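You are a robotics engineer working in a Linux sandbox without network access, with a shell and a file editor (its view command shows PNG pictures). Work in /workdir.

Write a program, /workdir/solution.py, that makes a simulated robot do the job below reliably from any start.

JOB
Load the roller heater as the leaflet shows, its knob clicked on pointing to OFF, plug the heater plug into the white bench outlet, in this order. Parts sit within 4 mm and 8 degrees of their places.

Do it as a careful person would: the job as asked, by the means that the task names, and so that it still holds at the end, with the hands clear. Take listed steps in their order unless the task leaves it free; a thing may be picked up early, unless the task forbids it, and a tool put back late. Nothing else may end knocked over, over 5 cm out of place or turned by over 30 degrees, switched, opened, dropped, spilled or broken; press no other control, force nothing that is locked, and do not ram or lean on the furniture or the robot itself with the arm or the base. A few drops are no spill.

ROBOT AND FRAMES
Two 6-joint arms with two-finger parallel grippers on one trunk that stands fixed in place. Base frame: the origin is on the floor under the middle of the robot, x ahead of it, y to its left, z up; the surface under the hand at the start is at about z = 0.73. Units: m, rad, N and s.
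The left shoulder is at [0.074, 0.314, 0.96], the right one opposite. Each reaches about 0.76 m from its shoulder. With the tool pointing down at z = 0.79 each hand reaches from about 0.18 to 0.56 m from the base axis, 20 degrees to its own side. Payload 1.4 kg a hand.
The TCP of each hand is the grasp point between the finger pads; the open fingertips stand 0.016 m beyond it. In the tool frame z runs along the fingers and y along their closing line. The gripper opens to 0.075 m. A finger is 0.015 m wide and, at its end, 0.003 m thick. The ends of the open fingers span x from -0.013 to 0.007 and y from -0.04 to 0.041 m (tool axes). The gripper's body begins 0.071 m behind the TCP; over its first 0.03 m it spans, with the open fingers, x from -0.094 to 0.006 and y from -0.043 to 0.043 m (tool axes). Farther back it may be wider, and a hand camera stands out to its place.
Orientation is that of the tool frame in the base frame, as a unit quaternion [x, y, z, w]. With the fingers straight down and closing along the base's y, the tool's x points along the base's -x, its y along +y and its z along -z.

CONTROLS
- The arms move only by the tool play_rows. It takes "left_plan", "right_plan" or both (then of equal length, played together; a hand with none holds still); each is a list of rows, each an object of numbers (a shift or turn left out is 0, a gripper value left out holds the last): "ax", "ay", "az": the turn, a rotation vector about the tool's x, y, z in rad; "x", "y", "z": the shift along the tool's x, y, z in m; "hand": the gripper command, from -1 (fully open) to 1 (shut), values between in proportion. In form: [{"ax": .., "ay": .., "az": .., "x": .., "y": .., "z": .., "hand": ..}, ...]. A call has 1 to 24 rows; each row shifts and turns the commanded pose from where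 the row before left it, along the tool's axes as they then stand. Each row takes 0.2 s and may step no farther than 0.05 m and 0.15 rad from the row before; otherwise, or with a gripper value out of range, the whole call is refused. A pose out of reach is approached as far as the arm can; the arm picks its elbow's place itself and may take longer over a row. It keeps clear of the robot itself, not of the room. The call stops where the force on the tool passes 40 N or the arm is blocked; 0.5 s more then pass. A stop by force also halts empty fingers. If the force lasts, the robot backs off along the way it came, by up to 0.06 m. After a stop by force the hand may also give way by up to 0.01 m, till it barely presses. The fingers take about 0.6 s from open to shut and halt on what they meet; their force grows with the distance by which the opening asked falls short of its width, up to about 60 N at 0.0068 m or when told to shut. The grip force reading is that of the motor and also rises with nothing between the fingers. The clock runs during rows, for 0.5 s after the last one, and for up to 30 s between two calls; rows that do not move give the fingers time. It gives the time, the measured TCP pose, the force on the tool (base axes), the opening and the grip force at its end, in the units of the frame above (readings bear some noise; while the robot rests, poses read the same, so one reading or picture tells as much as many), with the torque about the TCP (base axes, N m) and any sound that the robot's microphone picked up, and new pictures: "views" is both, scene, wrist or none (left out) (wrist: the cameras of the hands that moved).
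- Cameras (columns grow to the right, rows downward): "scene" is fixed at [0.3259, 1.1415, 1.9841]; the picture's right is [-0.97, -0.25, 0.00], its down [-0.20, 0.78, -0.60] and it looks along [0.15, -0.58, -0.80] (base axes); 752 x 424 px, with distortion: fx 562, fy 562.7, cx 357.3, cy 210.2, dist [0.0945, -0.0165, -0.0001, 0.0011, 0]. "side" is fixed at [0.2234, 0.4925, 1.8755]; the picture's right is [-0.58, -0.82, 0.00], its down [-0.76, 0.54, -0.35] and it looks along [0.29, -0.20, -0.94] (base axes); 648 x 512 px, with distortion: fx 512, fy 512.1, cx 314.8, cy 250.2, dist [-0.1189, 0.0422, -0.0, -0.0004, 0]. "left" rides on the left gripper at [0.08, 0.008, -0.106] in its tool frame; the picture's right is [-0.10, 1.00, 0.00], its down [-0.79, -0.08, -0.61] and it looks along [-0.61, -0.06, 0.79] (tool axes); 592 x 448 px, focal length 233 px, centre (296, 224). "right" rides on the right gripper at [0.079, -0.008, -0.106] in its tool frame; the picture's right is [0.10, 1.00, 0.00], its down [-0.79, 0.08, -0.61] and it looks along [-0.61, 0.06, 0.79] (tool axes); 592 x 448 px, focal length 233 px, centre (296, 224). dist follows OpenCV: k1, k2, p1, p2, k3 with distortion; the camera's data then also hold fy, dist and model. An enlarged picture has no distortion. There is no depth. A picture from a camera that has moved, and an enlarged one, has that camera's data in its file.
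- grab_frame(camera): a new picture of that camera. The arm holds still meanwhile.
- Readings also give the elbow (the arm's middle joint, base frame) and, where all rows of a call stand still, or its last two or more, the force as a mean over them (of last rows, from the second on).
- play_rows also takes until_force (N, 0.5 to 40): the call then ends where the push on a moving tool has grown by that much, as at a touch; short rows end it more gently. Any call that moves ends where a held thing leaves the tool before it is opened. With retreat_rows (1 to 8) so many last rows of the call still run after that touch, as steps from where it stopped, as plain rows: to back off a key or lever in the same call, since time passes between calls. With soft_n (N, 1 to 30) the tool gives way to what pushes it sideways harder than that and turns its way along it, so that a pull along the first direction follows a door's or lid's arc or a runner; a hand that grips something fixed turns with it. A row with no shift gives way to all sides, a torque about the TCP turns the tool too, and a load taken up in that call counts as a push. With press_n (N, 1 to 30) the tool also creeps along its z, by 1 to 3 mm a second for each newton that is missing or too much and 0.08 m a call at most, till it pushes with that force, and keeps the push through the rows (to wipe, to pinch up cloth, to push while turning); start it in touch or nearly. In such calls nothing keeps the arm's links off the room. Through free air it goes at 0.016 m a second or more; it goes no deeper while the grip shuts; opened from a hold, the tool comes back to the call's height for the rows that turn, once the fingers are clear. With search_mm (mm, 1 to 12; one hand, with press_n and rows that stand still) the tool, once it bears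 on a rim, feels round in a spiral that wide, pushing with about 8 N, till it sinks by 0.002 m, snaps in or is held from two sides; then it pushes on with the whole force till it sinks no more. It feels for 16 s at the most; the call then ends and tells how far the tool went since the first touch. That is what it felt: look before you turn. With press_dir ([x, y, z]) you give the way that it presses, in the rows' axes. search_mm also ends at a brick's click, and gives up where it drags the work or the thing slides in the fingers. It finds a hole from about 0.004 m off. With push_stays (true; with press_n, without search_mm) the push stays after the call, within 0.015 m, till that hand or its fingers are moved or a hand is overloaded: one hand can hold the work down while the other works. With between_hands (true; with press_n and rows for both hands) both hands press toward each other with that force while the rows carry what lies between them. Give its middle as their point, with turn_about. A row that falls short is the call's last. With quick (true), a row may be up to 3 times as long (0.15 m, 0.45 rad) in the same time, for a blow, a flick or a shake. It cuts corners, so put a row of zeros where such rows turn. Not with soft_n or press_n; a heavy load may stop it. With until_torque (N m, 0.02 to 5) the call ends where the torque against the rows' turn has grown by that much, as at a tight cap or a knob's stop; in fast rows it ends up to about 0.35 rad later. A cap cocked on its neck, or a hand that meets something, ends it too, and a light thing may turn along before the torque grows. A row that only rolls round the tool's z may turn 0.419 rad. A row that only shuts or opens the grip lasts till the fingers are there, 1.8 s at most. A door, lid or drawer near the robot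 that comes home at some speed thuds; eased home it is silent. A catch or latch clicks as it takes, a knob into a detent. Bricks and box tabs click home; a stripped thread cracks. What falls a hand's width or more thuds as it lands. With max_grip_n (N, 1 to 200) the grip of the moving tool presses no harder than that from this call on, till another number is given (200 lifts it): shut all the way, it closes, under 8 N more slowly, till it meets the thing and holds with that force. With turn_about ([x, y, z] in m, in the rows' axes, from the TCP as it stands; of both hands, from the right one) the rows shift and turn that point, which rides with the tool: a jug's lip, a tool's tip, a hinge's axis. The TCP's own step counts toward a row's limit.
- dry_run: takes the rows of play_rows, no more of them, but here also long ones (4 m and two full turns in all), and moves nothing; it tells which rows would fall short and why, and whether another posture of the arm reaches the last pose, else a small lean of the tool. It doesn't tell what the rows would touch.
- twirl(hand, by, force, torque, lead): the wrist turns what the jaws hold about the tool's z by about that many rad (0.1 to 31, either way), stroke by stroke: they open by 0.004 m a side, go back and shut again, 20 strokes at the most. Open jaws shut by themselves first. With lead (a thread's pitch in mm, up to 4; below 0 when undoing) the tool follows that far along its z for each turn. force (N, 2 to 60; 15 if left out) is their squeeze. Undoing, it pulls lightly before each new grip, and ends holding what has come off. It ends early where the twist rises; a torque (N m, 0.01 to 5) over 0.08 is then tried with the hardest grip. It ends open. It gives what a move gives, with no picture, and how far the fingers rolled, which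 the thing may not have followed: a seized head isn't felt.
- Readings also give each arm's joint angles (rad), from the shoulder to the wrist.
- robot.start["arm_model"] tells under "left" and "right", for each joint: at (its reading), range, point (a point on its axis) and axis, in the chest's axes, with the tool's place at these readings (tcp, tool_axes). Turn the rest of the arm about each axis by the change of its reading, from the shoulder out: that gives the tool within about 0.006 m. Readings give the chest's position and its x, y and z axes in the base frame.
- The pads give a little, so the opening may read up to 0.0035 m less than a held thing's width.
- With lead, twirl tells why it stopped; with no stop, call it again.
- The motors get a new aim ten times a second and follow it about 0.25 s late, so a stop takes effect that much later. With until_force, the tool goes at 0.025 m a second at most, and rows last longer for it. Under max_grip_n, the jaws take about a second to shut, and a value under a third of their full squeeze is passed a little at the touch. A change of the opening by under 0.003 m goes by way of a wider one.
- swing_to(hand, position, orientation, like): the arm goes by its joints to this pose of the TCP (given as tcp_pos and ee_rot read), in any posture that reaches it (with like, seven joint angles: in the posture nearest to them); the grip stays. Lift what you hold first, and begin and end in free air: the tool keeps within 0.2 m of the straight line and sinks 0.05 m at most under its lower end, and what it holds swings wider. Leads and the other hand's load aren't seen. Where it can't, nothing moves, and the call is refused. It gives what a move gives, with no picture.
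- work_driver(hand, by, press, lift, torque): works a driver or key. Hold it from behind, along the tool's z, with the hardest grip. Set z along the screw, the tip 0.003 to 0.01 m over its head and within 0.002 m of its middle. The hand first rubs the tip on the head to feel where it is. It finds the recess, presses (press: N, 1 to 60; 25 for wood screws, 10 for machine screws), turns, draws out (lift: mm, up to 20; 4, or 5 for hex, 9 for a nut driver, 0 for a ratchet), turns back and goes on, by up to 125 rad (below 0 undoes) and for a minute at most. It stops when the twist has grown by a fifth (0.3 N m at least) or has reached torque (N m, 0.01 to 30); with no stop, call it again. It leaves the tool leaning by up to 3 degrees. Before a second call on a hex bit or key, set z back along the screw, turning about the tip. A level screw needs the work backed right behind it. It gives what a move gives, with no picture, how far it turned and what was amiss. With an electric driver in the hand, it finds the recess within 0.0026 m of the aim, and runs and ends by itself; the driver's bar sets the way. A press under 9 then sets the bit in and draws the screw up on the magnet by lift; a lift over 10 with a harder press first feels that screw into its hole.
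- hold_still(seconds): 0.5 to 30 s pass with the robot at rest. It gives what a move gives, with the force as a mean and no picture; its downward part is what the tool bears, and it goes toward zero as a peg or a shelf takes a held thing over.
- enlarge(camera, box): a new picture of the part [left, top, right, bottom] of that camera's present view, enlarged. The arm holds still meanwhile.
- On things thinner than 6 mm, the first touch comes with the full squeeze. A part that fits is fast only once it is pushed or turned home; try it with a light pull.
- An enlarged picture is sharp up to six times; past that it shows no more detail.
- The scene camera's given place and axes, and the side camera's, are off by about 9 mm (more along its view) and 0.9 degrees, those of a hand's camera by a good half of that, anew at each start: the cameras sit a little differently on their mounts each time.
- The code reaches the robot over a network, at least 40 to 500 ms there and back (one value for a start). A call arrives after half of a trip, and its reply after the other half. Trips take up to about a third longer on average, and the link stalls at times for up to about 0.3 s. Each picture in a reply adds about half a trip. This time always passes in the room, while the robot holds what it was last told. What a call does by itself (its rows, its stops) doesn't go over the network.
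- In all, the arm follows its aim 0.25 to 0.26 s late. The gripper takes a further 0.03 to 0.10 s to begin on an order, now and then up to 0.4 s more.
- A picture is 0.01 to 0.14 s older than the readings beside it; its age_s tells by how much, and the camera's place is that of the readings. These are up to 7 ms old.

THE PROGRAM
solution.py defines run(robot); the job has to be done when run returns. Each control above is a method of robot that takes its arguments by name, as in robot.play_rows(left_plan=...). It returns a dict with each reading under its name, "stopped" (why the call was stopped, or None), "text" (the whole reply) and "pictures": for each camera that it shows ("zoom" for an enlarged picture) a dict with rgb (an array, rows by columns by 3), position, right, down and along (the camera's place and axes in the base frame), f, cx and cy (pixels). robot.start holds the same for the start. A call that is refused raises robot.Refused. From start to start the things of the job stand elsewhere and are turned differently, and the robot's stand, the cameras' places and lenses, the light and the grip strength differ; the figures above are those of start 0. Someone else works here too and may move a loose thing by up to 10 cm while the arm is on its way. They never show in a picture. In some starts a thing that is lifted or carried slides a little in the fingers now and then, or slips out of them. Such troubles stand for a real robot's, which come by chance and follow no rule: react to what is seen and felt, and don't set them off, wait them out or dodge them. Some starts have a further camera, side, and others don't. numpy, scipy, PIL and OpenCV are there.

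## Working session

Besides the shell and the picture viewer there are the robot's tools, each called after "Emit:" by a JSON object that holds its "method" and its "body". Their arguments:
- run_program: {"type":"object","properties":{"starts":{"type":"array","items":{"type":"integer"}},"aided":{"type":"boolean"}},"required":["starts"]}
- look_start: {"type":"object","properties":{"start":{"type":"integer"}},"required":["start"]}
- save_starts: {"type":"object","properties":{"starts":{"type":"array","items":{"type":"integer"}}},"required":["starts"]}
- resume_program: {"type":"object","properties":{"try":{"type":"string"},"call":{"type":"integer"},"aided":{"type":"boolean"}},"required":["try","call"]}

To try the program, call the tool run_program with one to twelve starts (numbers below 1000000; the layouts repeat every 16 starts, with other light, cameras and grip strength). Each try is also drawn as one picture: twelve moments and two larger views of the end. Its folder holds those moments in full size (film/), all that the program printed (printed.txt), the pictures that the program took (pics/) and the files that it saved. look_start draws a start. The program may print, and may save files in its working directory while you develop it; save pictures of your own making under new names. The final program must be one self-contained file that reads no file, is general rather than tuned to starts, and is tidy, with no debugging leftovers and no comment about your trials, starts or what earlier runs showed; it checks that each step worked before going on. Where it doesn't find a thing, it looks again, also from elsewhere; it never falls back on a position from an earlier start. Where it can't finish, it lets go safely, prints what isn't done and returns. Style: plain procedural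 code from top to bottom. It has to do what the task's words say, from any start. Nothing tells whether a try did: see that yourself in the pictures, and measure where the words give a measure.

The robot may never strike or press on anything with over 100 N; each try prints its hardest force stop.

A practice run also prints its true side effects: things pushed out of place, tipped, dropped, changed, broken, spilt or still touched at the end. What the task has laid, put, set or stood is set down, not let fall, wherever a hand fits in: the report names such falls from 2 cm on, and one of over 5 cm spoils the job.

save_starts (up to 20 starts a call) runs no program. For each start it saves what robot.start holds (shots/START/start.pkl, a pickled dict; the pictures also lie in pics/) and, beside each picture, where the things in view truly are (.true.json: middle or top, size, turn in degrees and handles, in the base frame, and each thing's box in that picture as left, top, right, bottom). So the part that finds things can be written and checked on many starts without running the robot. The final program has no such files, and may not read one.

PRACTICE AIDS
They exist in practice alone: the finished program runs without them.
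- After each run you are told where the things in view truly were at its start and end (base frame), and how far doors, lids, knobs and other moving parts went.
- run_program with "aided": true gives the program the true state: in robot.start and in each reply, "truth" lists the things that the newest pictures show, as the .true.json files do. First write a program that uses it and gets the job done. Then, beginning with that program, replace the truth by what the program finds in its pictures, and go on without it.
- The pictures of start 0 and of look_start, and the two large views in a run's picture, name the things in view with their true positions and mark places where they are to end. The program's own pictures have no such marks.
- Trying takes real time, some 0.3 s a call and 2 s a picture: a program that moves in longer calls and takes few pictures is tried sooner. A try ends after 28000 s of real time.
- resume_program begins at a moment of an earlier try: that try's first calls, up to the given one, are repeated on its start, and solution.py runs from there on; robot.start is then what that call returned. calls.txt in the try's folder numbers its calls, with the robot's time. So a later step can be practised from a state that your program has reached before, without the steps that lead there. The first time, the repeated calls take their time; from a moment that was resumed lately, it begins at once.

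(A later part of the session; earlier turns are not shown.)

```bash
cd /workdir && cat src/35_move.py src/55_plan.py
```

```text
# ---------------------------------------------------------------- moving

OPEN_GAP = 0.075
SWING_PLAY = 0.0018    # backlash of the first joint, which no weight takes up
UNEXPLORED = [(0.6, 0.3, 0, 0.5, 0.9, 0, BENCH_Z + 0.105)]    # an obstacle as high as anything on the bench
ANY_ROLLER = [(0.6, 0.3, 0, 0.5, 0.9, 0, BENCH_Z + 0.055)]    # a roller may have been moved to anywhere


def take_readings(reply):
    heard = reply["text"].partition("heard:")[2].partition("\n")[0]
    if "snap" in heard or "pop" in heard:
        WORLD["clicked"] = heard.rfind("snap") > heard.rfind("pop")
    for hand, arm in ARMS.items():
        arm["raw"] = pose_at(reply[hand + "_tcp_pos"], Rotation.from_quat(reply[hand + "_ee_rot"]).as_rotvec())
        joints = joints_for(hand, arm["raw"])
        arm["swing"] = np.clip(arm.get("swing", joints[0]), joints[0] - SWING_PLAY, joints[0] + SWING_PLAY)
        arm["read"] = chain(hand, np.r_[arm["swing"], joints[1:]])[0]
        arm["joints"] = reply[hand + "_joint angles"]
        arm["gap"] = reply[hand + "_finger_gap"]
        arm["force"] = np.array(reply[hand + "_wrist_force"])
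        slipped = f"({hand} hand): the held thing left the tool" in (reply.get("stopped") or "")
        if arm["load"] is not None and (slipped or arm["gap"] < arm["load"]["width"] - 0.008):
            note("lost", hand, arm["load"]["kind"], arm["gap"], tool_of(hand)[:3, 3])  #DBG
            note_fall(hand)


def begin(start):
    WORLD.clear()
    WORLD.update(heater=pose_at((1, 0, BENCH_Z)), things=[], unexplored=UNEXPLORED, lost=None, clicked=False)
    for hand in SHOULDER:
        ARMS[hand] = {"errors": USUAL_ERRORS, "fingertips": [], "sightings": [], "lag": np.zeros(6), "load": None,
                      "unsure": False, "bench colour": np.array([90.0, 130.0, 120.0])}
    take_readings(start)
    for hand, arm in ARMS.items():
        picture = start["pictures"][hand]
        arm["mount"] = inverse(arm["raw"]) @ given_pose(picture)
        arm["picture size"], arm["f"] = picture["rgb"].shape[1::-1], picture["f"]
        arm["command"] = arm["read"]


def play(robot, hand, commands, gap=None, leash=0.025, **options):
    """Take the commanded pose through these poses, one a row, as long as the arm follows. Gives the last reply."""
    arm = ARMS[hand]
    for first in range(0, len(commands), 24):
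        rows = []
        for command in commands[first:first + 24]:
            step = inverse(arm["command"]) @ command
            values = np.r_[step[:3, 3], Rotation.from_matrix(step[:3, :3]).as_rotvec()]
            rows.append(dict(zip(("x", "y", "z", "ax", "ay", "az"), values.tolist())))
            arm["command"] = command
        if gap is not None:
            rows[0]["hand"] = float(np.clip(1 - 2 * gap / OPEN_GAP, -1, 1))
        reply = robot.play_rows(**{hand + "_plan": rows}, **options)
        take_readings(reply)
        if reply["stopped"] or "out of reach" in reply["text"]:
            arm.update(command=arm["read"], lag=np.zeros(6), unsure=True)
            note("resync", hand, reply["stopped"], arm["force"])  #DBG
            break
        if np.linalg.norm((arm["read"] - arm["command"])[:3, 3]) > leash:
            arm["unsure"] = True
            note("astray", hand, change_to(arm["read"], arm["command"]) * 1e3, arm["force"])  #DBG
            break
    return reply


def follow(robot, hand, stretches, speed=0.2, gap=None, **options):
    """Follow stretches of true tool poses, easing into and out of each. Gives the last reply."""
    arm = ARMS[hand]
    commands = [arm["command"]]
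    for stretch in stretches:
        aims = [nudged(pose, arm["lag"]) for pose in chain(hand, read_joints(hand, stretch))[0]]
        poses = np.array([commands[-1]] + aims)
        changes = change_to(poses[1:], poses[:-1])
        lengths = np.max([np.linalg.norm(changes[:, :3], axis=1), np.linalg.norm(changes[:, 3:], axis=1) / 3.2,
                          np.abs(np.diff(joints_for(hand, poses), axis=0)).max(1) / 5], 0)
        marks = np.r_[0, np.cumsum(lengths + 1e-9)]
        count = int(np.ceil(1.45 * marks[-1] / (0.2 * speed)))
        time = np.arange(1, count + 1) / count
        for mark in marks[-1] * (0.25 * time + 0.75 * np.sin(time * np.pi / 2) ** 2) * (1 - 1e-9):
            k = min(np.searchsorted(marks, mark), len(changes)) - 1
            commands.append(nudged(poses[k], changes[k] * (mark - marks[k]) / (marks[k + 1] - marks[k])))
    return play(robot, hand, commands[1:] + commands[-1:], gap, **options)


def move(robot, hand, goal, speed=0.12, gap=None, **options):
    """Go straight to a true pose. Tells whether nothing stopped the move."""
    return not follow(robot, hand, [goal[None]], speed, gap, **options)["stopped"]


def settle(robot, hand, goal, tolerance=0.0008, tries=3, back=UP):
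    """Come down to rest at a pose in spite of the joints' friction, by coming in anew with a corrected aim."""
    if not move(robot, hand, goal, 0.08):
        return False
    for attempt in range(tries + 1):
        miss = change_to(goal, tool_of(hand))
        note("settle", hand, attempt, miss * 1e3)  #DBG
        there = np.linalg.norm(miss[:2]) < tolerance and abs(miss[2]) < max(tolerance, 0.003)
        if there or attempt == tries or np.linalg.norm(miss[:3]) > 0.016:
            break
        ARMS[hand]["lag"] = ARMS[hand]["lag"] + miss * [0.9, 0.9, 0.7, 0.7, 0.7, 0.7]
        if follow(robot, hand, [shifted(goal, 0.011 * back)[None], goal[None]], 0.06)["stopped"]:
            return False
    return np.linalg.norm(miss[:3]) < 0.006


def set_gap(robot, hand, gap):
    play(robot, hand, [ARMS[hand]["command"]], gap)


def grip(robot, hand, force):
    """Shut the fingers and give the width that they hold."""
    play(robot, hand, [ARMS[hand]["command"]] * 2, 0.0, max_grip_n=force)
    return ARMS[hand]["gap"]


# ---------------------------------------------------------------- keeping clear of things
# An obstacle is an upright block with round corners: x, y, yaw, half length, half width, corner radius, top.

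def hand_points(hand, gap):
    """Points on the surface of the hand and its camera, in the tool's frame."""
    heights, backs, thicknesses = np.array(FINGER[::-1]).T
    points = []
    for z in (0.016, 0.009, 0.001, -0.009, -0.02, -0.032, -0.045, -0.058):
        back, thick = np.interp(z, heights, backs), np.interp(z, heights, thicknesses)
        points += [(x, sign * (gap / 2 + y), z) for x in np.linspace(back, 0.006, 2 + int((0.006 - back) / 0.014))
                   for y in (0, thick) for sign in (-1, 1)]
    for z, wide in ((-0.068, max(gap / 2 + 0.028, 0.044)), (-0.09, 0.044)):
        points += [(x, y, z) for x in (-0.094, 0.007) for y in np.linspace(-wide, wide, 9)]
        points += [(x, y, z) for x in np.linspace(-0.08, -0.008, 5) for y in (-wide, wide)]
    points += [(0.03 * np.cos(a) - TOOL_SIDE, 0.03 * np.sin(a), z) for a in np.arange(8) * np.pi / 4
               for z in (-0.12, -0.16, -0.2)]
    mount = ARMS[hand]["mount"]
    camera = carried(mount, np.transpose(combinations((-0.011, 0, 0.011), (-0.011, 0.011), (-0.022, 0))))
    rod = np.linspace((-0.01, 0, -0.125), camera.mean(0), 9)
    return np.vstack([points, camera, rod + (0, 0, 0.005)])


def distances(points, obstacles):
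    """For each point, how far it is from the nearest obstacle or the bench; below zero inside one."""
    points = np.asarray(points, np.float32)
    result = points[..., 2] - BENCH_Z
    low, high = points.reshape(-1, 3).min(0), points.reshape(-1, 3).max(0)
    for x, y, yaw, length, width, radius, top in np.asarray(obstacles).tolist():
        size = length + width + radius + 0.03
        if top < low[2] - 0.03 or not (low[0] - size < x < high[0] + size and low[1] - size < y < high[1] + size):
            continue
        near = points[..., 2] < top + 0.03
        dx, dy, dz = (points[near] - np.float32([x, y, top])).T
        a = np.abs(dx * np.cos(yaw) + dy * np.sin(yaw)) - length
        b = np.abs(dy * np.cos(yaw) - dx * np.sin(yaw)) - width
        side = np.hypot(np.maximum(a, 0), np.maximum(b, 0)) + np.minimum(np.maximum(a, b), 0) - radius
        away = np.hypot(np.maximum(side, 0), np.maximum(dz, 0)) + np.minimum(np.maximum(side, dz), 0)
        result[near] = np.minimum(result[near], away)
    return np.minimum(result, 0.03)


def clearance(poses, points, obstacles):
    return distances(carried(poses, points), obstacles).min(-1)


def block(pose, length, width, radius, top, centre=(0, 0)):
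    return (*carried(pose, (*centre, 0))[:2], yaw_of(pose), length, width, radius, top)


def heater_blocks():
    heater = WORLD["heater"]
    body = block(heater, BODY_X - 0.015, (BODY_Y[1] - BODY_Y[0]) / 2 - 0.015, 0.015, heater[2, 3] + BODY_Z,
                 (0, sum(BODY_Y) / 2))
    return [body, block(heater, PLATE_X, PLATE_Y, 0, heater[2, 3] + PLATE_Z)] + [
        block(heater, 0, 0, ROWS[kind]["peg"], heater[2, 3] + PEG_TOP, (x, y)) for kind, x, y in PEGS]


def obstacles(but=None):
    """The heater, the leaflet behind it and all things that are not in a hand, but this one."""
    found = heater_blocks() + [block(WORLD["heater"], *LEAFLET)] + WORLD["unexplored"]
    for thing in WORLD["things"]:
        if thing is not but and thing["state"] != "held":
            found += blocks_of(thing)
    return found


def raised(hand, pose, level):
    """The pose lifted to a level, and drawn in toward the shoulder as far as that takes."""
    inward = unit((SHOULDER[hand] - pose[:3, 3]) * [1, 1, 0])
    if level <= pose[2, 3]:
        return pose
    trials = np.array([shifted(pose, (level - pose[2, 3]) * UP + draw * inward) for draw in np.arange(0, 0.1, 0.004)])
    return trials[(joint_room(hand, trials) > min(joint_room(hand, pose), 0) - 1e-6).argmax()]


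def way_between(hand, start, goal, gap, margin=0.02):
    """Stretches up, over and down that keep the hand and its load clear of everything, or None."""
    load = ARMS[hand]["load"]
    points = np.vstack([hand_points(hand, gap)] + ([] if load is None else [carried(load["offset"], points_of(load["kind"]))]))
    blocks, least_room = obstacles() + ANY_ROLLER, min(joint_room(hand, start), 0) - 0.06
    for needed in (margin, margin / 2):
        for level in np.arange(min(start[2, 3], goal[2, 3]), max(start[2, 3], goal[2, 3]) + 0.2, 0.015):
            top, over = raised(hand, start, level), raised(hand, goal, level)
            ends = joints_for(hand, np.array([top, over]))
            count = 3 + int(np.abs(ends[1] - ends[0]).max() / 0.04)
            arc = chain(hand, np.linspace(*ends, count))[0]
            if joint_room(hand, arc).min() > least_room and clearance(arc, points, blocks).min() >= needed:
                return [top[None]] * (top is not start) + [arc[1:]] + [goal[None]] * (over is not goal)
    return None


def drawn_in(hand, pose):
    return shifted(pose, 0.1 * unit((SHOULDER[hand] - pose[:3, 3]) * [1, 1, 0]) + 0.03 * UP)


def way_to(hand, goal, gap):
    """A clear way from here to a goal, if need be by way of poses nearer to the robot, or None."""
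    start = tool_of(hand)
    back, ahead = drawn_in(hand, start), drawn_in(hand, goal)
    for stops in ([], [ahead], [back], [back, ahead], [rest_pose(hand)], [back, rest_pose(hand), ahead]):
        legs = [way_between(hand, *ends, gap) for ends in zip([start] + stops, stops + [goal])]
        if all(legs):
            return sum(legs, [])
    return None


def travel(robot, hand, goal, gap=None, speed=0.2):
    """Go to a true pose by a clear way. Tells whether the tool got there."""
    arm = ARMS[hand]
    way = way_to(hand, goal, max(arm["gap"], gap or 0))
    if way is None:
        note("no way", hand, goal[:3, 3])  #DBG
        return False
    arm["lag"] = np.zeros(6)
    if follow(robot, hand, way, speed, gap)["stopped"] or np.linalg.norm((tool_of(hand) - goal)[:3, 3]) > 0.04:
        return False
    if arm["unsure"]:
        renew_command(robot, hand, chain(hand, read_joints(hand, goal))[0])
    return np.linalg.norm((tool_of(hand) - goal)[:3, 3]) < 0.015


def renew_command(robot, hand, command):
    """In free air, set the commanded pose outright, since stops and pressing have moved it by an unknown bit."""
    arm = ARMS[hand]
    note("renew", change_to(arm["read"], command) * 1e3)  #DBG
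    try:
        take_readings(robot.swing_to(hand=hand, position=command[:3, 3].tolist(), like=list(arm["joints"]),
                                     orientation=Rotation.from_matrix(command[:3, :3]).as_quat().tolist()))
    except robot.Refused:
        note("refused")  #DBG
        return
    note("renewed", change_to(arm["read"], command) * 1e3)  #DBG
    arm.update(command=command, unsure=False)


def rest_pose(hand):
    side = 1 if hand == "left" else -1
    return tool_pose((0.25, 0.52 * side, 0.98), 0.5 * side, 0.0)


def park(robot, hand):
    return np.linalg.norm((rest_pose(hand) - tool_of(hand))[:3, 3]) < 0.03 or travel(robot, hand, rest_pose(hand))


def other(hand):
    return "right" if hand == "left" else "left"


# ---------------------------------------------------------------- choosing grasps
# A table of grasps gives for each: the tool's pose in the thing's frame as it closes ("tool") and once the pads
# have turned the thing square to them ("hold"), the width gripped, the fingers' gap before that, and a dislike.

LEAVING_SLACK = 0.006    # how much wider than a thing the fingers open to let it go


def symmetries_of(kind):
    """Turns about its own axis that leave a thing as good as before."""
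    count = 36 if kind in ROWS or kind == "pot" else 2 if kind == "cover" else 1
    return tool_pose((0, 0, 0), np.arange(count) * 2 * np.pi / count, np.pi)


def grasp_table(contact, heading, pitch, roll, beyond, width, dislike, slack=0.014):
    """Grasps that meet the thing at a point of contact, which lies by beyond past the TCP."""
    heading, pitch, roll = (angle * DEGREE for angle in np.broadcast_arrays(heading, pitch, roll))
    skew = np.abs(roll) < 1
    tool = tool_pose(contact, heading, pitch, roll)
    hold = tool_pose(contact, heading, np.where(skew, np.arctan2(np.sin(pitch) * np.cos(roll), np.cos(pitch)), pitch),
                     roll * ~skew)
    back = -np.reshape(beyond, (-1, 1))
    return {"tool": shifted(tool, back * tool[:, :3, 2]), "hold": shifted(hold, back * hold[:, :3, 2]),
            "width": width + 0 * pitch, "gap": np.minimum(width + slack + 0 * pitch, OPEN_GAP), "dislike": dislike}


def over_floor(floor, pitch, beyond):
    """The height of the point of contact at which the fingertips end at this floor."""
    return floor + (FINGERTIP[2] - beyond) * np.cos(pitch * DEGREE) + FINGERTIP[0] * np.sin(pitch * DEGREE)


def usual_grasps(kind):
    if kind == "cover":
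        way, pitch, beyond = combinations((0, 1, 2), np.arange(12, 77, 4), (0.008, 0.011))
        contact = np.c_[0 * way, -0.02 * (way > 1), over_floor(2 * COVER[2] + 0.0035, pitch, beyond)]
        return grasp_table(contact, 90 * (way > 0), pitch, 0, beyond, np.where(way > 0, 2 * HANDLE[0], 2 * HANDLE[1]),
                           ((pitch - 36) / 16) ** 2 + 100 * beyond + way / 4)
    if kind == "plug":
        heading, lean, beyond, slack = combinations((0, 90, 180, 270), np.arange(25, 56, 5), (0.008, 0.012), (0.014, 0.008))
        return grasp_table((0, 0, 0.0105), heading, 90 + lean, 0, beyond, np.where(heading % 180, 2 * PLUG[0], 2 * PLUG[1]),
                           np.abs(lean - 45) / 20 + 100 * (beyond - 0.008) + 150 * (0.014 - slack), slack)
    radius, height = ROUND[kind]
    if kind == "knob":
        heading, pitch = combinations(np.arange(0, 360, 10), np.arange(0, 56, 5))
        return grasp_table(np.outer(over_floor(0.0045, pitch, 0.009), UP), heading, pitch, 0, 0.009, 2 * radius,
                           np.abs(pitch - 20) / 30)
    pitch, beyond, down = combinations(np.arange(10, 71, 4), (0, 0.005, 0.01), (0.012, 0.006))
    return grasp_table(np.outer(height - down, UP), 0, pitch, 0, beyond, 2 * radius,
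                       np.abs(pitch - 34) / 40 + 150 * beyond + 150 * (0.012 - down))


def all_grasps(kind, pose):
    """The usual grasps and more: skew ones for a thing that stands far off, and all round one that has fallen."""
    tables = [usual_grasps(kind)]
    if kind == "plug":
        heading, pitch, roll = combinations((0, 90, 180, 270), np.arange(45, 136, 15), (0, 180))
        width = np.where(heading % 180, 2 * PLUG[0], 2 * PLUG[1])
        tables.append(grasp_table((0, 0, PLUG[2]), heading, pitch, roll, 0.01, width, 1 + 0 * pitch))
    elif kind in ROWS and upright(pose):
        radius, height = ROUND[kind]
        heading, pitch, roll, down = combinations((0, 5), np.arange(50, 79, 3), (-45, -35, -25, -15, 15, 25, 35, 45), (0.012, 0.018))
        tables.append(grasp_table(np.outer(height - down, UP), heading, pitch, roll, 0.009, 2 * radius, np.abs(roll) / 15,
                                  0.014 + 0.0005 * np.abs(roll)))
    elif kind in ROUND and not upright(pose):
        radius, height = ROUND[kind]
        pitch, roll, beyond = combinations(np.r_[36:64:4, 70:141:10], (0, 180), (0.006, 0.011))
        contact = np.outer(height * np.where(pitch < 65, 0.7, 0.5), UP)
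        tables.append(grasp_table(contact, 0, pitch, roll, beyond, 2 * radius, 100 * beyond))
        roll, beyond = combinations((-90, 90), (0.006, 0.011))
        tables.append(grasp_table((0, 0, height / 2), 0, 90, roll, beyond, height, 1 + 100 * beyond))
    return {name: np.concatenate([table[name] for table in tables]) for name in tables[0]}


def rating(hand, tools, gap, blocks, lift=0.008, least=0.0015):
    """How good tool poses are for coming down to them from lift above: zero at best, minus infinity at worst."""
    result = np.full(tools.shape[:-2], -np.inf)
    tools = tools.reshape(-1, 4, 4)
    joints = true_joints(hand, shifted(tools, lift * UP))
    index = np.flatnonzero(((joints > JOINT_LOW - 0.1) & (joints < JOINT_HIGH + 0.1)).all(1) & (tools[:, 2, 2] < -0.15))
    room = np.minimum(joint_room(hand, tools[index]), joint_room(hand, shifted(tools[index], lift * UP)))
    index, room = index[room > 0], room[room > 0]
    if len(index):
        local = hand_points(hand, gap)
        points, tips = carried(tools[index], local), local[:, 2] > -0.015
        away = distances(points, blocks)
        touching = away.min(1) < least
        away[:, tips] = distances(points[:, tips] + 0.01 * UP, blocks)
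        cost = (3 * np.log1p(np.exp(-away / 0.003).sum(1)) + 2 * np.exp(-room / 0.1)
                + 2 * np.exp(-(STRAIGHT_ELBOW - joints[index, 2]) ** 2 / 0.15) + 0.3 * (joints[index, 4:] ** 2).sum(1))
        result.flat[index] = np.where(touching, -np.inf, -cost)
    return result


def lift_for(kind, pose):
    """From how high above a pose a thing has to come straight down to it."""
    return ENTRY[kind] + 0.016 if upright(pose) and pose[2, 3] > BENCH_Z + 0.015 else 0.008


def ratings_at(hand, thing, pose, grasps, gaps):
    """These grasps of a thing at a pose, in each of its symmetric turns, with their ratings."""
    kind = thing["kind"]
    tools = pose @ symmetries_of(kind)[None] @ grasps[:, None]
    blocks = obstacles(but=thing) + (blocks_of(dict(thing, pose=pose))[:1] if kind == "cover" else [])
    rated = np.full(tools.shape[:2], -np.inf)
    for gap in np.unique(gaps):
        rated[gaps == gap] = rating(hand, tools[gaps == gap], min(gap, OPEN_GAP), blocks, lift_for(kind, pose))
    return tools, rated


def takings(hand, thing, start, table):
    """Those grasps of a table that can take a thing at start, each with its best tool pose and its rating."""
    tools, rated = ratings_at(hand, thing, start, table["tool"], table["gap"])
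    table = dict(table, tool=tools[np.arange(len(tools)), rated.argmax(1)], rating=rated.max(1) - table["dislike"])
    return {name: column[np.isfinite(table["rating"])] for name, column in table.items()}


def best_of(hand, thing, table, goal):
    """The row of these takings that serves best to put the thing at its goal, if it has one."""
    total = table["rating"]
    if not len(total):
        return {"rating": -np.inf}
    if goal is not None:
        total = total + ratings_at(hand, thing, goal, table["hold"], table["width"] + LEAVING_SLACK)[1].max(1)
    return dict({name: column[total.argmax()] for name, column in table.items()}, rating=total.max())


def best_grasp(hand, thing, start, goal=None):
    """The grasp that serves best to take a thing from start to goal. The plug has no goal when it is to be passed on."""
    kind = thing["kind"]
    best = best_of(hand, thing, takings(hand, thing, start, usual_grasps(kind)), goal)
    if best["rating"] > -3 or kind == "plug" and goal is None:
        return best
    return max(best, best_of(hand, thing, takings(hand, thing, start, all_grasps(kind, start)), goal),
               key=lambda grasp: grasp["rating"])
```

```bash
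cd /workdir && cat src/42_find.py src/44_things.py src/45_survey.py
```

```text
# ---------------------------------------------------------------- finding the loose things

def colours_of(view):
    """Masks of the colours in a picture, judged against the bench's, and its brightness."""
    if "colours" not in view:
        logs = np.log(view["image"] + 2) - np.log(bench_colour(view) + 2).astype(np.float32)
        red, blue, light = logs[..., 0] - logs[..., 1], logs[..., 2] - logs[..., 1], logs[..., 1]
        grey = (red > 0.13) & (red < 0.6) & (blue > -0.2) & (blue < 0.28)
        masks = {"large": (red > 0.38) & (blue > 0.28) & (blue > 0.58 * red),
                 "medium": (red > 0.55) & (blue > 0.1) & (blue < 0.58 * red),
                 "small": (red < 0.2) & (blue > 0.18), "bench": (np.abs(red) < 0.13) & (np.abs(blue) < 0.1),
                 "white": grey & (light > 0.1), "black": grey & (light < -0.25) | (light < -0.9) & (blue < 0.3),
                 "light": light, "seen": view["mask"] == 0}
        view["colours"] = {name: mask.astype(np.float32) for name, mask in masks.items()}
    return view["colours"]


def flat_colours(view, grid, *names):
    pixels = project(view, grid).astype(np.float32)
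    return [sample(colours_of(view)[name], pixels, outside=0) for name in names]


def bench_grid(view, height, cell, reach=0.42):
    """A level grid over the part of the bench that is near the camera."""
    eye = view["pose"][:2, 3]
    return level_grid(np.maximum(eye - reach, (0.18, -0.45)), np.minimum(eye + reach, (0.92, 0.92)),
                      BENCH_Z + height, cell)


def well_seen(view, points, fineness=1.7):
    """Which points the camera sees from near enough and steeply enough to tell what stands there."""
    sight = points - view["pose"][:3, 3]
    distance = np.linalg.norm(sight, axis=-1)
    return (distance < 0.45) & (-sight[..., 2] > fineness * distance ** 2) & (-sight[..., 2] > 0.2 * distance)


def patches_in(mask, grid):
    """The rectangles round the patches of a mask on a grid: middle, long side as a vector, and short side."""
    cell, found = grid[1, 0, 0] - grid[0, 0, 0], []
    for outline in cv2.findContours(mask.astype(np.uint8), cv2.RETR_EXTERNAL, cv2.CHAIN_APPROX_NONE)[0]:
        corners = cv2.boxPoints(cv2.minAreaRect(outline))[:, ::-1] * cell + grid[0, 0, :2]
        short, long = sorted(np.diff(corners[:3], axis=0), key=np.linalg.norm)
        found.append((corners.mean(0), long, np.linalg.norm(short)))
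    return found


def standing_rollers(view):
    """Kinds and rough poses of rollers, by the white dot in a coloured top."""
    cell = 0.002
    grid = bench_grid(view, ROUND["large"][1], cell)
    light, seen, *masks = flat_colours(view, grid, "light", "seen", *ROWS)
    dot = averaged(light, disc(0.003, cell)) - averaged(light, disc(0.01, cell, 0.006))
    dot = np.clip(dot / 0.3, 0, 1) + 0.1 * dot
    dot *= (averaged(seen, disc(0.01, cell)) > 0.9) & well_seen(view, grid)
    scores = np.array([dot * averaged(mask, disc(ROUND[kind][0] - 0.002, cell, 0.0065))
                       for kind, mask in zip(ROWS, masks)])
    return [(list(ROWS)[scores[:, i, j].argmax()], pose_at((*grid[i, j, :2], BENCH_Z)))
            for i, j in peaks(scores.max(0), 0.4, 0.02 / cell)]


def fallen_rollers(view):
    """Rough poses of rollers that lie on the bench, where an end is in sight to tell the top by its white dot."""
    cell, eye = 0.002, view["pose"][:3, 3]
    hiding = posts() + [(*carried(cover["pose"], (0, y, 0))[:2], HANDLE[0] + 0.002, cover["pose"][2, 3] + 2 * COVER[2],
                         cover["pose"][2, 3] + HANDLE_Z + HANDLE[2])
                        for cover in things_of("cover") for y in np.linspace(-HANDLE[1], HANDLE[1], 9)]
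    found = []
    for kind in ROWS:
        radius, height = ROUND[kind]
        grid = bench_grid(view, radius, cell)
        mask = (flat_colours(view, grid, kind)[0] > 0.5) & well_seen(view, grid)
        mask[mask] = ~behind_posts(grid[mask], eye, [(x, y, wide + 0.003, foot, top) for x, y, wide, foot, top in hiding])
        for middle, long, short in patches_in(mask, grid):
            if not (height - 0.008 < np.linalg.norm(long) < height + 2.5 * radius and 1.5 * radius < short < 3.3 * radius):
                continue
            long = long * np.sign(long @ (eye[:2] - middle))
            place = pose_at((*middle, BENCH_Z), np.arctan2(-long[1], -long[0]) * UP)
            pose = fit_on_bench(view, kind, place @ resting_poses(kind)[-1], 0.006)[0]
            end = carried(pose, height * UP)
            if unit(eye - end) @ pose[:3, 2] > 0.25:
                dot, rim = (np.median(flat_colours(view, carried(pose, ring(height * UP, size, 12)[:, :3]), "light"))
                            for size in (0.0015, radius - 0.003))
                found.append((kind, pose if dot > rim + 0.35 else pose @ pose_at(height * UP, (np.pi, 0, 0))))
    return found


def standing_pots(view):
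    """Rough poses of the pot, by its round white label."""
    cell = 0.002
    grid = bench_grid(view, ROUND["pot"][1], cell)
    white, seen = flat_colours(view, grid, "white", "seen")
    score = averaged(white, disc(0.016, cell)) - 1.5 * averaged(white, disc(0.024, cell, 0.018))
    score *= (averaged(seen, disc(0.022, cell)) > 0.95) & well_seen(view, grid)
    return [("pot", pose_at((*grid[cell][:2], BENCH_Z))) for cell in peaks(score, 0.45, 0.03 / cell)]


def pointer_yaw(view, pose):
    """Where the white line on the top of a knob points, and how much brighter than the rest of it it is."""
    angles, radii = np.meshgrid(np.arange(0, 360, 3) * DEGREE, np.linspace(0.005, 0.0115, 5), indexing="ij")
    points = np.stack([radii * np.cos(angles), radii * np.sin(angles), 0 * radii + ROUND["knob"][1]], -1)
    light = flat_colours(view, carried(pose, points.reshape(-1, 3)), "light")[0].reshape(radii.shape).mean(1)
    light = sum(np.roll(light, k) for k in range(-2, 3)) / 5
    return angles[light.argmax(), 0], light.max() - np.median(light)


def dark_lumps(view, height, radius):
    """Places on the bench where something black of this size stands."""
    cell = 0.002
    grid = bench_grid(view, height, cell)
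    top, seen = flat_colours(view, grid, "black", "seen")
    lump = np.minimum(top, flat_colours(view, grid - (height - 0.002) * UP, "black")[0])
    score = averaged(top + lump, disc(radius, cell)) / 2 - 1.5 * averaged(lump, disc(radius + 0.014, cell, radius + 0.006))
    score *= (averaged(seen, disc(radius + 0.008, cell)) > 0.95) & well_seen(view, grid)
    return [pose_at((*grid[cell][:2], BENCH_Z)) for cell in peaks(score, 0.45, 0.03 / cell)]


def standing_knobs(view):
    found = []
    for pose in dark_lumps(view, ROUND["knob"][1], 0.014):
        yaw, contrast = pointer_yaw(view, pose)
        if contrast > 0.4:
            found.append(("knob", pose @ pose_at(turn=yaw * UP)))
    return found


def lying_plugs(view):
    """Rough poses of the plug, round pin up, by its black body between the cord and the bright pins."""
    found = []
    for lump in dark_lumps(view, 2 * PLUG[0], 0.012):
        trials = np.array([lump @ pose_at(turn=yaw * UP) @ resting_poses("plug")[0] for yaw in np.arange(0, 360, 5) * DEGREE])
        cord = [(0, 0, 2 * PLUG[2] + z) for z in np.linspace(0.004, 0.02, 5)]
        pins = [(*pin, -z) for pin in [ROUND_PIN] + BLADES for z in np.linspace(0.003, 0.015, 4)]
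        black = flat_colours(view, carried(trials, cord), "black")[0].mean(1)
        metal = 1 - sum(flat_colours(view, carried(trials, pins), "black", "bench")).mean(1)
        found.append(("plug", trials[(black + 2 * metal).argmax()]))
    return found


def covers(view):
    """Rough poses of the cover, by its pink handle."""
    grid = bench_grid(view, HANDLE_Z, 0.002, 0.5)
    pink = (flat_colours(view, grid, "medium")[0] > 0.5) & well_seen(view, grid, 1.0)
    return [("cover", pose_at((*middle, BENCH_Z), np.arctan2(-long[0], long[1]) * UP))
            for middle, long, short in patches_in(pink, grid) if 0.06 < np.linalg.norm(long) < 0.125 and 0.01 < short < 0.07]


def outlets(view):
    """Rough poses of the outlet, by three dark holes in a white plate."""
    cell = 0.001
    rough = bench_grid(view, OUTLET_Z, 0.004)
    white = averaged(flat_colours(view, rough, "white")[0], disc(0.036, 0.004)) * well_seen(view, rough)
    found = []
    for middle in [rough[place] for place in peaks(white, 0.8, 15)[:6]]:
        grid = level_grid(middle - 0.04, middle + 0.04, middle[2], cell)
        light = flat_colours(view, grid, "light")[0]
        dark = np.clip(averaged(light, disc(0.005, cell, 0.0035)) - averaged(light, disc(0.0015, cell)), -1, 0.5)
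        trials = [pose_at(turn=yaw * UP) for yaw in np.arange(0, 360, 6) * DEGREE]
        scores = np.array([np.min([np.roll(dark, -np.round(carried(trial, (*hole, 0))[:2] / cell).astype(int), (0, 1))
                                   for hole in [ROUND_PIN] + BLADES], 0)[15:-15, 15:-15] for trial in trials])
        for k in np.argsort(-scores.max((1, 2)))[:1]:
            if scores[k].max() > 0.05:
                place = grid[15:, 15:][np.unravel_index(scores[k].argmax(), scores[k].shape)]
                found += [("outlet", shifted(trials[(k + third * 20) % 60], place)) for third in range(3)]
    return found


def posts(but=None):
    """The upright round things, as far as they hide others."""
    return [(*thing["pose"][:2, 3], ROUND[thing["kind"]][0], thing["pose"][2, 3],
             thing["pose"][2, 3] + ROUND[thing["kind"]][1])
            for thing in WORLD["things"] if thing is not but and thing["kind"] in ROUND and upright(thing["pose"])
            and thing["state"] != "held"]


def fit_thing(view, kind, pose, spread, search=0.004, but=None, axes=AXES, enough=0.75):
    """Fit a thing's edges from a pose that is off by about search. Gives the pose and the share of edges met."""
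    return fit_or_seek(view, model_of(kind), pose, spread, search, posts(but), axes, enough)


# ---------------------------------------------------------------- the list of things
# A thing has a kind, a pose, a state ("loose", "held" or "placed") and the quality of its last sighting.

def blocks_of(thing):
    kind, pose = thing["kind"], thing["pose"]
    if kind == "cover":
        return [block(pose, COVER[0], COVER[1], 0, pose[2, 3] + 2 * COVER[2]),
                block(pose, HANDLE[0], HANDLE[1], 0, pose[2, 3] + HANDLE_Z + HANDLE[2])]
    if kind == "outlet":
        return [block(pose, 0, 0, OUTLET_BASE, pose[2, 3] - 0.008), block(pose, OUTLET_PLATE, OUTLET_PLATE, 0, pose[2, 3])]
    radius, (low, high) = girth_of(kind), carried(pose, [(0, 0, z) for z in span_of(kind)])
    axis = pose_at((low + high) / 2, np.arctan2(*(high - low)[1::-1]) * UP)
    top = max(low[2], high[2]) + radius * np.hypot(*pose[:2, 2])
    cord = [block(axis, 0.03, 0, 0.006, BENCH_Z + 0.016, (0.06, 0))] if kind == "plug" and not upright(pose) else []
    return [block(axis, np.hypot(*(high - low)[:2]) / 2, 0, radius, top)] + cord


def girth_of(kind):
    return ROUND[kind][0] if kind in ROUND else {"plug": PLUG[0] + 0.002, "cover": COVER[0], "outlet": OUTLET_BASE}[kind]


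def span_of(kind):
    return (0, ROUND[kind][1]) if kind in ROUND else {"plug": (-PIN_LENGTH, 2 * PLUG[2]), "cover": (0, 2 * HANDLE_Z),
                                                     "outlet": (0, 0)}[kind]


def points_of(kind):
    """Points on the outside of a thing, in its frame."""
    if kind == "cover":
        x, y, z = combinations(np.linspace(-1, 1, 11), np.linspace(-1, 1, 15), (0, 2))
        return (np.c_[x, y, z] * COVER)[np.maximum(np.abs(x), np.abs(y)) > 0.99]
    return np.vstack([ring([0, 0, z], girth_of(kind), 10)[:, :3] for z in np.linspace(*span_of(kind), 3)])


def middle_of(thing):
    return carried(thing["pose"], (0, 0, sum(span_of(thing["kind"])) / 2))


def things_of(kind, *states):
    return [thing for thing in WORLD["things"] if thing["kind"] == kind and (not states or thing["state"] in states)]


def forget(thing):
    WORLD["things"] = [kept for kept in WORLD["things"] if kept is not thing]
    WORLD["lost"] = middle_of(thing)


def note_fall(hand):
    """The hand's load has slipped out: it has to be found again, and so has all that it may have knocked."""
    place = tool_of(hand)[:3, 3]
    for thing in WORLD["things"]:
        near = np.linalg.norm((middle_of(thing) - place)[:2]) < 0.15
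        if thing is ARMS[hand]["load"] or near and thing["state"] == "loose" and thing["kind"] in ROUND:
            forget(thing)
    WORLD["lost"], ARMS[hand]["load"] = place, None


def fit_on_bench(view, kind, pose, search=0.004, but=None):
    """Fit a thing that rests on the bench as it does in this pose."""
    turn = 1e-4 if upright(pose) and (kind in ROWS or kind == "pot") else 0.2
    return fit_thing(view, kind, pose, [search, search, 0.002, 0.005, 0.005, turn], search, but, enough=0)


def notice(view):
    """Bring the list of things up to date by a picture."""
    for old in WORLD["things"]:
        old["missed"] += bool(well_seen(view, middle_of(old)) & in_sight(view, middle_of(old)))
    add_sightings(view, [standing_rollers, standing_pots, standing_knobs, lying_plugs, covers, outlets])


def add_sightings(view, detectors):
    sightings = []
    for detect in detectors:
        for kind, pose in detect(view):
            if distances(pose[None, :3, 3] * [1, 1, 0] + (BENCH_Z + 0.03) * UP, heater_blocks())[0] < 0:
                continue
            thing = {"kind": kind, "pose": pose, "state": "loose"}
            known = next((old for old in WORLD["things"] if overlap(old, thing)), None)
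            thing["pose"], share = fit_on_bench(view, kind, pose, 0.012 if kind == "cover" else 0.004, known)
            thing["quality"] = share / np.linalg.norm(middle_of(thing) - view["pose"][:3, 3]) ** 0.5
            if share > 0.55:
                sightings.append(thing)
    for new in sorted(sightings, key=lambda thing: thing["quality"]):
        rivals = [old for old in WORLD["things"] if overlap(old, new)]
        same = [old for old in rivals if old["kind"] == new["kind"]]
        if any(old["state"] != "loose" for old in rivals):
            continue
        if same:
            moved = np.linalg.norm(middle_of(new) - middle_of(same[0])) > 0.01
            same[0].update(new if moved or new["quality"] > same[0]["quality"] else {}, missed=0)
        elif all(new["quality"] > old["quality"] or old["missed"] > 1 for old in rivals):
            WORLD["things"] = [old for old in WORLD["things"] if not overlap(old, new)] + [dict(new, missed=0)]
    for kind, count in COUNTS.items():
        while len(things_of(kind)) > count:
            forget(max(things_of(kind, "loose"), key=lambda thing: (thing["missed"], -thing["quality"])))


def overlap(one, two):
    apart = np.linalg.norm((middle_of(one) - middle_of(two))[:2])
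    return "held" not in (one["state"], two["state"]) and apart < 0.8 * (girth_of(one["kind"]) + girth_of(two["kind"]))


def missing():
    return [kind for kind, count in COUNTS.items() if len(things_of(kind)) < count]


def viewpoint(hand, target, swing, slant, distance, roll=0.0):
    """A tool pose in reach whose camera sees the target above the fingers, by slant off straight down.

    Swing turns the line of sight away from the one that leads out from the shoulder.
    """
    heading = azimuth(hand, target) + swing
    for more in np.arange(0, 50, 4) * DEGREE:
        sight = tool_pose((0, 0, 0), heading, slant + max(more - 12 * DEGREE, 0))[:3, 2]
        pose = tool_pose((0, 0, 0), heading, slant + more - 18 * DEGREE, roll)
        for extra in (0, 0.03, 0.06):
            trial = shifted(pose, target - (distance + extra) * sight - carried(pose, ARMS[hand]["mount"][:3, 3]))
            if joint_room(hand, trial) > 0.04 and clearance(trial, hand_points(hand, OPEN_GAP), obstacles()) > 0.022:
                return trial
    return None


def look_from(robot, hand, target, swing, slant, distance, roll=0.0, radius=None):
    """Take the hand to a viewpoint and give its picture, or None."""
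    pose = viewpoint(hand, np.asarray(target, float), swing * DEGREE, slant * DEGREE, distance, roll * DEGREE)
    if pose is None or not park(robot, other(hand)) or not travel(robot, hand, pose):
        return None
    return look(robot, hand, target if radius else None, radius)


def calibrate_fingers(robot, hand):
    """Find the fingertips against the wall, which tells how the camera sits on its mount."""
    side = 1 if hand == "left" else -1
    for heading, pitch in ((-15, 70), (0, 62), (-35, 75), (25, 66), (0, 85)):
        goal = tool_pose((0.48, 0.2 * side, 1.05), heading * side * DEGREE, pitch * DEGREE)
        if travel(robot, hand, goal, OPEN_GAP):
            tips = fingertips_in(look(robot, hand, tool_of(hand)[:3, 3], 0.06), ARMS[hand]["gap"])
            if tips is not None:
                ARMS[hand]["fingertips"].append(tips)
                adjust_calibration(2)
                return True
    return False


def find_heater(robot):
    """Look over the bench with the left hand till the heater is found."""
    for x, y, slant in ((0.55, 0.3, 30), (0.55, 0.1, 35), (0.55, 0.5, 35), (0.65, 0.3, 45), (0.4, 0.3, 20)):
        view = look_from(robot, "left", (x, y, BENCH_Z), 0, slant, 0.38)
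        rough = None if view is None else heater_roughly(view)
        if rough is not None:
            WORLD["heater"] = rough
            if sight_heater(view, coarse=True) is not None:
                adjust_calibration()
                return True
    return False


def calibrate_arm(robot, hand, looks, needed):
    """Look at the heater from several sides and solve for the arm's errors. Gives the pictures."""
    views, unused = [], []
    sightings = ARMS[hand]["sightings"]
    for swing, slant, distance, roll in looks:
        if len(sightings) >= needed:
            break
        middle = carried(WORLD["heater"], (0, -0.03, PLATE_Z))
        view = look_from(robot, hand, middle, swing, slant, distance, roll, 0.14 if hand == "right" else None)
        if view is None:
            continue
        views.append(view)
        if (len(sightings) < 3 or sight_heater(view) is None) and sight_heater(view, coarse=True) is None:
            unused.append(view)
            continue
        adjust_calibration(2)
        unused = [old for old in unused if sight_heater(recalibrated(old), coarse=True) is None]
    adjust_calibration(2)
    return views


HEATER_LOOKS = {"left": [(25, 30, 0.3, 0), (50, 35, 0.26, -10), (20, 55, 0.24, 25), (0, 25, 0.22, 0),
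                         (-20, 55, 0.24, -25), (-50, 35, 0.26, 10), (-20, 35, 0.42, -20), (0, 65, 0.3, 0),
                         (30, 45, 0.34, 15), (-30, 45, 0.3, 0), (0, 40, 0.28, 20)],
                "right": [(0, 45, 0.42, 0), (25, 50, 0.36, 10), (0, 62, 0.32, 30), (-25, 55, 0.36, -15),
                          (10, 70, 0.42, 0), (-12, 48, 0.38, 15), (15, 58, 0.34, -20), (0, 52, 0.3, 0)]}
BENCH_LOOKS = {"left": [(0.68, 0.7, 48, 0.26), (0.46, 0.66, 15, 0.33), (0.46, 0.45, 15, 0.3), (0.34, 0.33, 8, 0.3),
                        (0.8, 0.33, 55, 0.24), (0.79, 0.08, 55, 0.24), (0.38, 0.08, 10, 0.33)],
               "right": [(0.33, 0.02, 10, 0.33), (0.66, -0.02, 45, 0.26), (0.7, -0.22, 45, 0.26), (0.42, -0.22, 8, 0.33)]}


def survey(robot):
    """Calibrate both arms and find everything on the bench. Tells whether that worked."""
    if not (park(robot, "left") and calibrate_fingers(robot, "right") and park(robot, "right")
            and calibrate_fingers(robot, "left") and find_heater(robot)):
        return False
    views = []
    for hand in ARMS:
        views += calibrate_arm(robot, hand, HEATER_LOOKS[hand], 9 if hand == "left" else 5)
        views += [look_from(robot, hand, (x, y, BENCH_Z + 0.03), 0, slant, distance)
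                  for x, y, slant, distance in BENCH_LOOKS[hand]]
    for view in filter(None, views):
        notice(recalibrated(view))
    dump("survey", views=views)  #DBG
    if min(len(arm["sightings"]) for arm in ARMS.values()) < 3:
        return False
    WORLD["lost"] = None
    search(robot)
    dump("world")  #DBG
    return True


def search(robot):
    """Look for what is missing: first near where it was lost, then all over the bench from several sides."""
    near = WORLD["lost"]
    looks = [(hand, (x, y), swing, slant + more, distance) for swing, more in ((25, 5), (-25, 5), (0, -8))
             for hand in ARMS for x, y, slant, distance in BENCH_LOOKS[hand][::-1]]
    if near is not None:
        hand = "left" if near[1] > -0.05 else "right"
        looks = [(hand, near[:2], swing, 25, 0.28) for swing in (0, 40, -40)] + looks
    for hand, place, swing, slant, distance in looks:
        if not missing():
            break
        note("search", missing(), hand, place, swing)  #DBG
        WORLD["unexplored"] = UNEXPLORED
        view = look_from(robot, hand, (*place, BENCH_Z + 0.03), swing, slant, distance)
        if view is not None:
            notice(view)
            if missing() and (near is not None or swing <= 0):
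                add_sightings(view, [fallen_rollers])
            dump("search", view=view)  #DBG
    WORLD.update(unexplored=[], lost=None)
    return not missing()
```

```bash
cd /workdir && cat devlib.py sub.py summ.py lg.sh harness.py ex/full.py
```

```text
import glob,pickle,json,sys,time
def _load():
    s=''.join(open(f).read() for f in sorted(glob.glob('/workdir/src/*.py')))
    open('/workdir/tmp/all.py','w').write(s)
    return compile(s,'/workdir/tmp/all.py','exec')
exec(_load())
from mont import mont
np.set_printoptions(precision=3,suppress=True,linewidth=200)
TR=pickle.load(open('/workdir/truth.pkl','rb'))
VERB=True
def note(*a):
    if VERB: print(*[round(x,4) if isinstance(x,float) else x for x in a])
def dump(*a,**k): pass
def loadlog(d): return pickle.load(open(d+'/log.pkl','rb'))
def start_of(s): return pickle.load(open(f'/workdir/shots/{s%16}/start.pkl','rb'))
def read_of(r,h): return pose_at(r[h+"_tcp_pos"],Rotation.from_quat(r[h+"_ee_rot"]).as_rotvec())
def bgr(view,scale=1): return cv2.resize(np.clip(view['image'][...,::-1],0,255).astype(np.uint8),None,fx=scale,fy=scale,interpolation=cv2.INTER_CUBIC)
def draw(view,model,pose,scale=2,img=None,col=(0,255,0),posts=()):
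    im=bgr(view,scale) if img is None else img
    E,u,n=edges_in(view,model,pose,posts)
    for a,b in zip(u,n[:,::-1]*[-1,1]):
        a=(a+.5)*scale-.5
        cv2.line(im,tuple(((a-b*1.5)*16).astype(int)),tuple(((a+b*1.5)*16).astype(int)),col,1,cv2.LINE_AA,4)
    return im
def load(f):
    d=pickle.load(open(sorted(glob.glob(f))[-1],'rb'));ARMS.update(d['ARMS']);WORLD.update(d['WORLD'])
    def fix(x):
        if isinstance(x,dict):
            if 'image' in x: x['image']=x['image'].astype(np.float32)
            else: [fix(v) for k,v in x.items() if k not in('ARMS','WORLD')]
        elif isinstance(x,list): [fix(v) for v in x]
    fix(d);return d
def truth(s,name): return [t for t in TR[s%16] if name in t['name']]
def sub(f,a,b):
    f='/workdir/src/'+f if '/' not in f else f
    s=open(f).read();assert s.count(a)==1,(f,a,s.count(a));open(f,'w').write(s.replace(a,b))
def shape_fit(groups,make,H,names,reaches=(8,6,4,3,2,2),sig=.003,faint=2.):
    """groups: dicts view,pose,spread ; make(H)->model whose row count doesn't depend on small changes of H"""
    H=dict(H)
    for g in groups: g.setdefault('start',g['pose'])
    for reach in reaches:
        M=make(H);Ms=[make({**H,k:H[k]+1e-6}) for k in names];As=np.eye(len(names))/sig**2;bs=np.zeros(len(names))
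        for g in groups:
            v=g['view'];pose,g['share'],A=fit_edges([v],M,g['pose'],g['spread'],(reach,),g.get('posts',()),faint=faint);g['pose']=pose
            if g['share']<.15: continue
            eye=carried(inverse(pose),v['pose'][:3,3]);E=M(eye);rows,u,n=edges_in(v,M,pose,g.get('posts',()))
            keys={tuple(r):i for i,r in enumerate(E)};idx=[keys[tuple(r)] for r in rows]
            off,st=nearest_edges(v,u,n,rows[:,9],reach);X=carried(pose,rows[:,:3])
            G=np.stack([((project(v,X+1e-5*e)-u)*n).sum(1)/1e-5 for e in np.eye(3)],1)
            Js=[]
            for m in Ms:
                E2=m(eye);Js.append((G*((E2[idx,:3]-rows[:,:3])@pose[:3,:3].T)).sum(1)/1e-6 if len(E2)==len(E) else np.zeros(len(rows)))
            Js=np.stack(Js,1);Js[np.abs(Js)>5e4]=0;J=np.hstack([G,np.cross(X-pose[:3,3],G),Js]);s=max(.5,reach/3)
            w=np.clip((st-faint)/(3*faint),0,1)/(1+(off/s)**2)**2/(2*s)**2
            A=J.T@(J*w[:,None]);b=J.T@(w*off);P=np.diag(1/np.array(g['spread'])**2);A[:6,:6]+=P;b[:6]-=P@change_to(pose,g['start'])
            K=np.linalg.solve(A[:6,:6],A[:6,6:]);As+=A[6:,6:]-A[6:,:6]@K;bs+=b[6:]-K.T@b[:6]
        for k,x in zip(names,np.linalg.solve(As,bs)): H[k]+=x
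    print(np.round([g['share'] for g in groups],2),{k:round(float(H[k])*1e3,2) for k in names})
    return H
def closeups(name):
    for s in (2,9,12,15):
        d=load(f'runs/009_start{s}/d*close.pkl')
        for v in d['close'][name]:
            if v: yield s,v
def crop(im,v,c,r,scale):
    u=project(v,c)*scale;h=int(r*v['f']/np.linalg.norm(c-v['pose'][:3,3])*scale);im=np.pad(im,((h,h),(h,h),(0,0)));x,y=np.clip(u.astype(int),0,np.array(im.shape[1::-1])-2*h)
    return cv2.resize(im[y:y+2*h,x:x+2*h],(300,300),interpolation=cv2.INTER_AREA)[::-1,::-1]
def layout(s):
    begin(start_of(s));WORLD.update(pickle.load(open('/workdir/tmp/lay.pkl','rb'))[s])
import glob
def _f(f): return glob.glob('/workdir/src/'+f+'*')[0] if '/' not in f else f
def sub(f,a,b):
    f=_f(f);s=open(f).read();assert s.count(a)==1,(f,a,s.count(a));open(f,'w').write(s.replace(a,b))
def redef(f,name,new):
    """replace the top-level function name by new text"""
    import re
    f=_f(f);s=open(f).read();m=re.search(r'^def '+name+r'\(.*?(?=^\S|\Z)',s,re.S|re.M);assert m,name
    open(f,'w').write(s[:m.start()]+(new.strip('\n')+'\n\n\n' if new.strip() else '')+s[m.end():])
"""summ.py RUN_GLOB : short account of runs"""
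import sys,glob,re,collections
for r in sorted(glob.glob('runs/'+sys.argv[1]+'*')):
    try: L=open(r+'/log.txt').read().splitlines()
    except OSError: continue
    sh=collections.defaultdict(list);odd=[];cnt=collections.Counter();kind='';sit=0
    for l in L:
        w=l.split()
        if len(w)<4 or not w[1].startswith('#'): odd.append(l[:150]);continue
        k=w[3];cnt[k]+=1;nums=[float(x) for x in re.findall(r'-?\d+\.?\d*(?:e-?\d+)?',' '.join(w[4:]))]
        if k in('hover','load','heater','sits','over','outlet','plugged'): sh[k].append(nums[0])
        if k=='approach': kind=w[5]
        bad=(k in('lost','no','refused','astray','crept','search') or k=='text:' and 'changed by as much' not in l or k=='relay' and nums[:1]<[-3] or k=='approach' and ('inf' in l or nums[3]<-3)
           or k=='hover' and (nums[0]<.6 or max(map(abs,nums[1:]))>6) or k=='load' and (nums[0]<.6 and kind!='cover' or max(map(abs,nums[1:4]))>4 or max(map(abs,nums[4:7]))>90) or k=='heater' and nums[0]<.5
           or k=='sits' and (nums[0]<.6 or max(map(abs,nums[1:4]))>2.3) or k=='lower' and nums[3]-1e3*nums[0]>6 or k=='tool_for' and 'inf' in l or k=='grip' and abs(nums[0]-nums[1])>2.5
           or k in('pushed','plugged') or k=='feel' and 'f' in sys.argv[2:])
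        if bad: odd.append(w[0]+' '+w[1]+' '+kind+': '+re.sub(r'\s+',' ',' '.join(w[3:]))[:130])
    print('==',r,L[-1].split()[:3],{k:(len(v),round(min(v),2)) for k,v in sh.items()},'relays',cnt['relay'],'feel',cnt['feel'])
    last=None
    for o in odd:
        key=o.split(':',1)[-1][:12]
        if key!=last or 'all' in sys.argv: print('  ',o)
        last=key
#!/bin/bash
# lg.sh RUN PATTERN
grep -h "${2:-.}" runs/$1*/log.txt | sed 's/^ *[0-9.]* //; s/ c[0-9]* / /; s/  */ /g; s/\[ /[/g' | cut -c1-${3:-170}
# ---- development harness
import pickle as _pk, time as _time
np.set_printoptions(precision=2, suppress=True, linewidth=200)
_LOG = {"t": 0.0, "n": 0, "truth": None}
def note(*a):
    with open("log.txt", "a") as f:
        print("%6.1f #%d c%.0f" % (_LOG["t"], _LOG["n"], _time.process_time()), *[round(float(x), 4) if isinstance(x, (float, np.floating)) else x for x in a], file=f)
def _light(x):
    if isinstance(x, dict): return {k: (np.round(v).astype(np.uint8) if k == "image" else _light(v)) for k, v in x.items()}
    if isinstance(x, list): return [_light(v) for v in x]
    return x
def dump(tag, **data):
    data = _light(data); data.update(ARMS=ARMS, WORLD=WORLD, truth=_LOG["truth"], n=_LOG["n"])
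    _pk.dump(data, open("d%04d_%s.pkl" % (_LOG["n"], tag), "wb"))
class _Spy:
    def __init__(self, robot): self._r = robot; self.start = robot.start; self.Refused = robot.Refused
    def __getattr__(self, name):
        f = getattr(self._r, name)
        def call(**k):
            r = f(**k); _LOG["n"] += 1; _LOG["t"] = r.get("time_s", _LOG["t"]); _LOG["truth"] = r.get("truth", _LOG["truth"]); _LOG["reply"] = r
            extra = [l for l in r["text"].split("\n") if not l.startswith(("left_", "right_", "time_s", "chest", "left joints", "right joints")) and l.strip() and "stops so far" not in l]
            if name not in ("grab_frame", "enlarge") and extra: note("  text:", " | ".join(extra)[:330])
            return r
        return call
def experiment(robot):
    run_job(robot)
```

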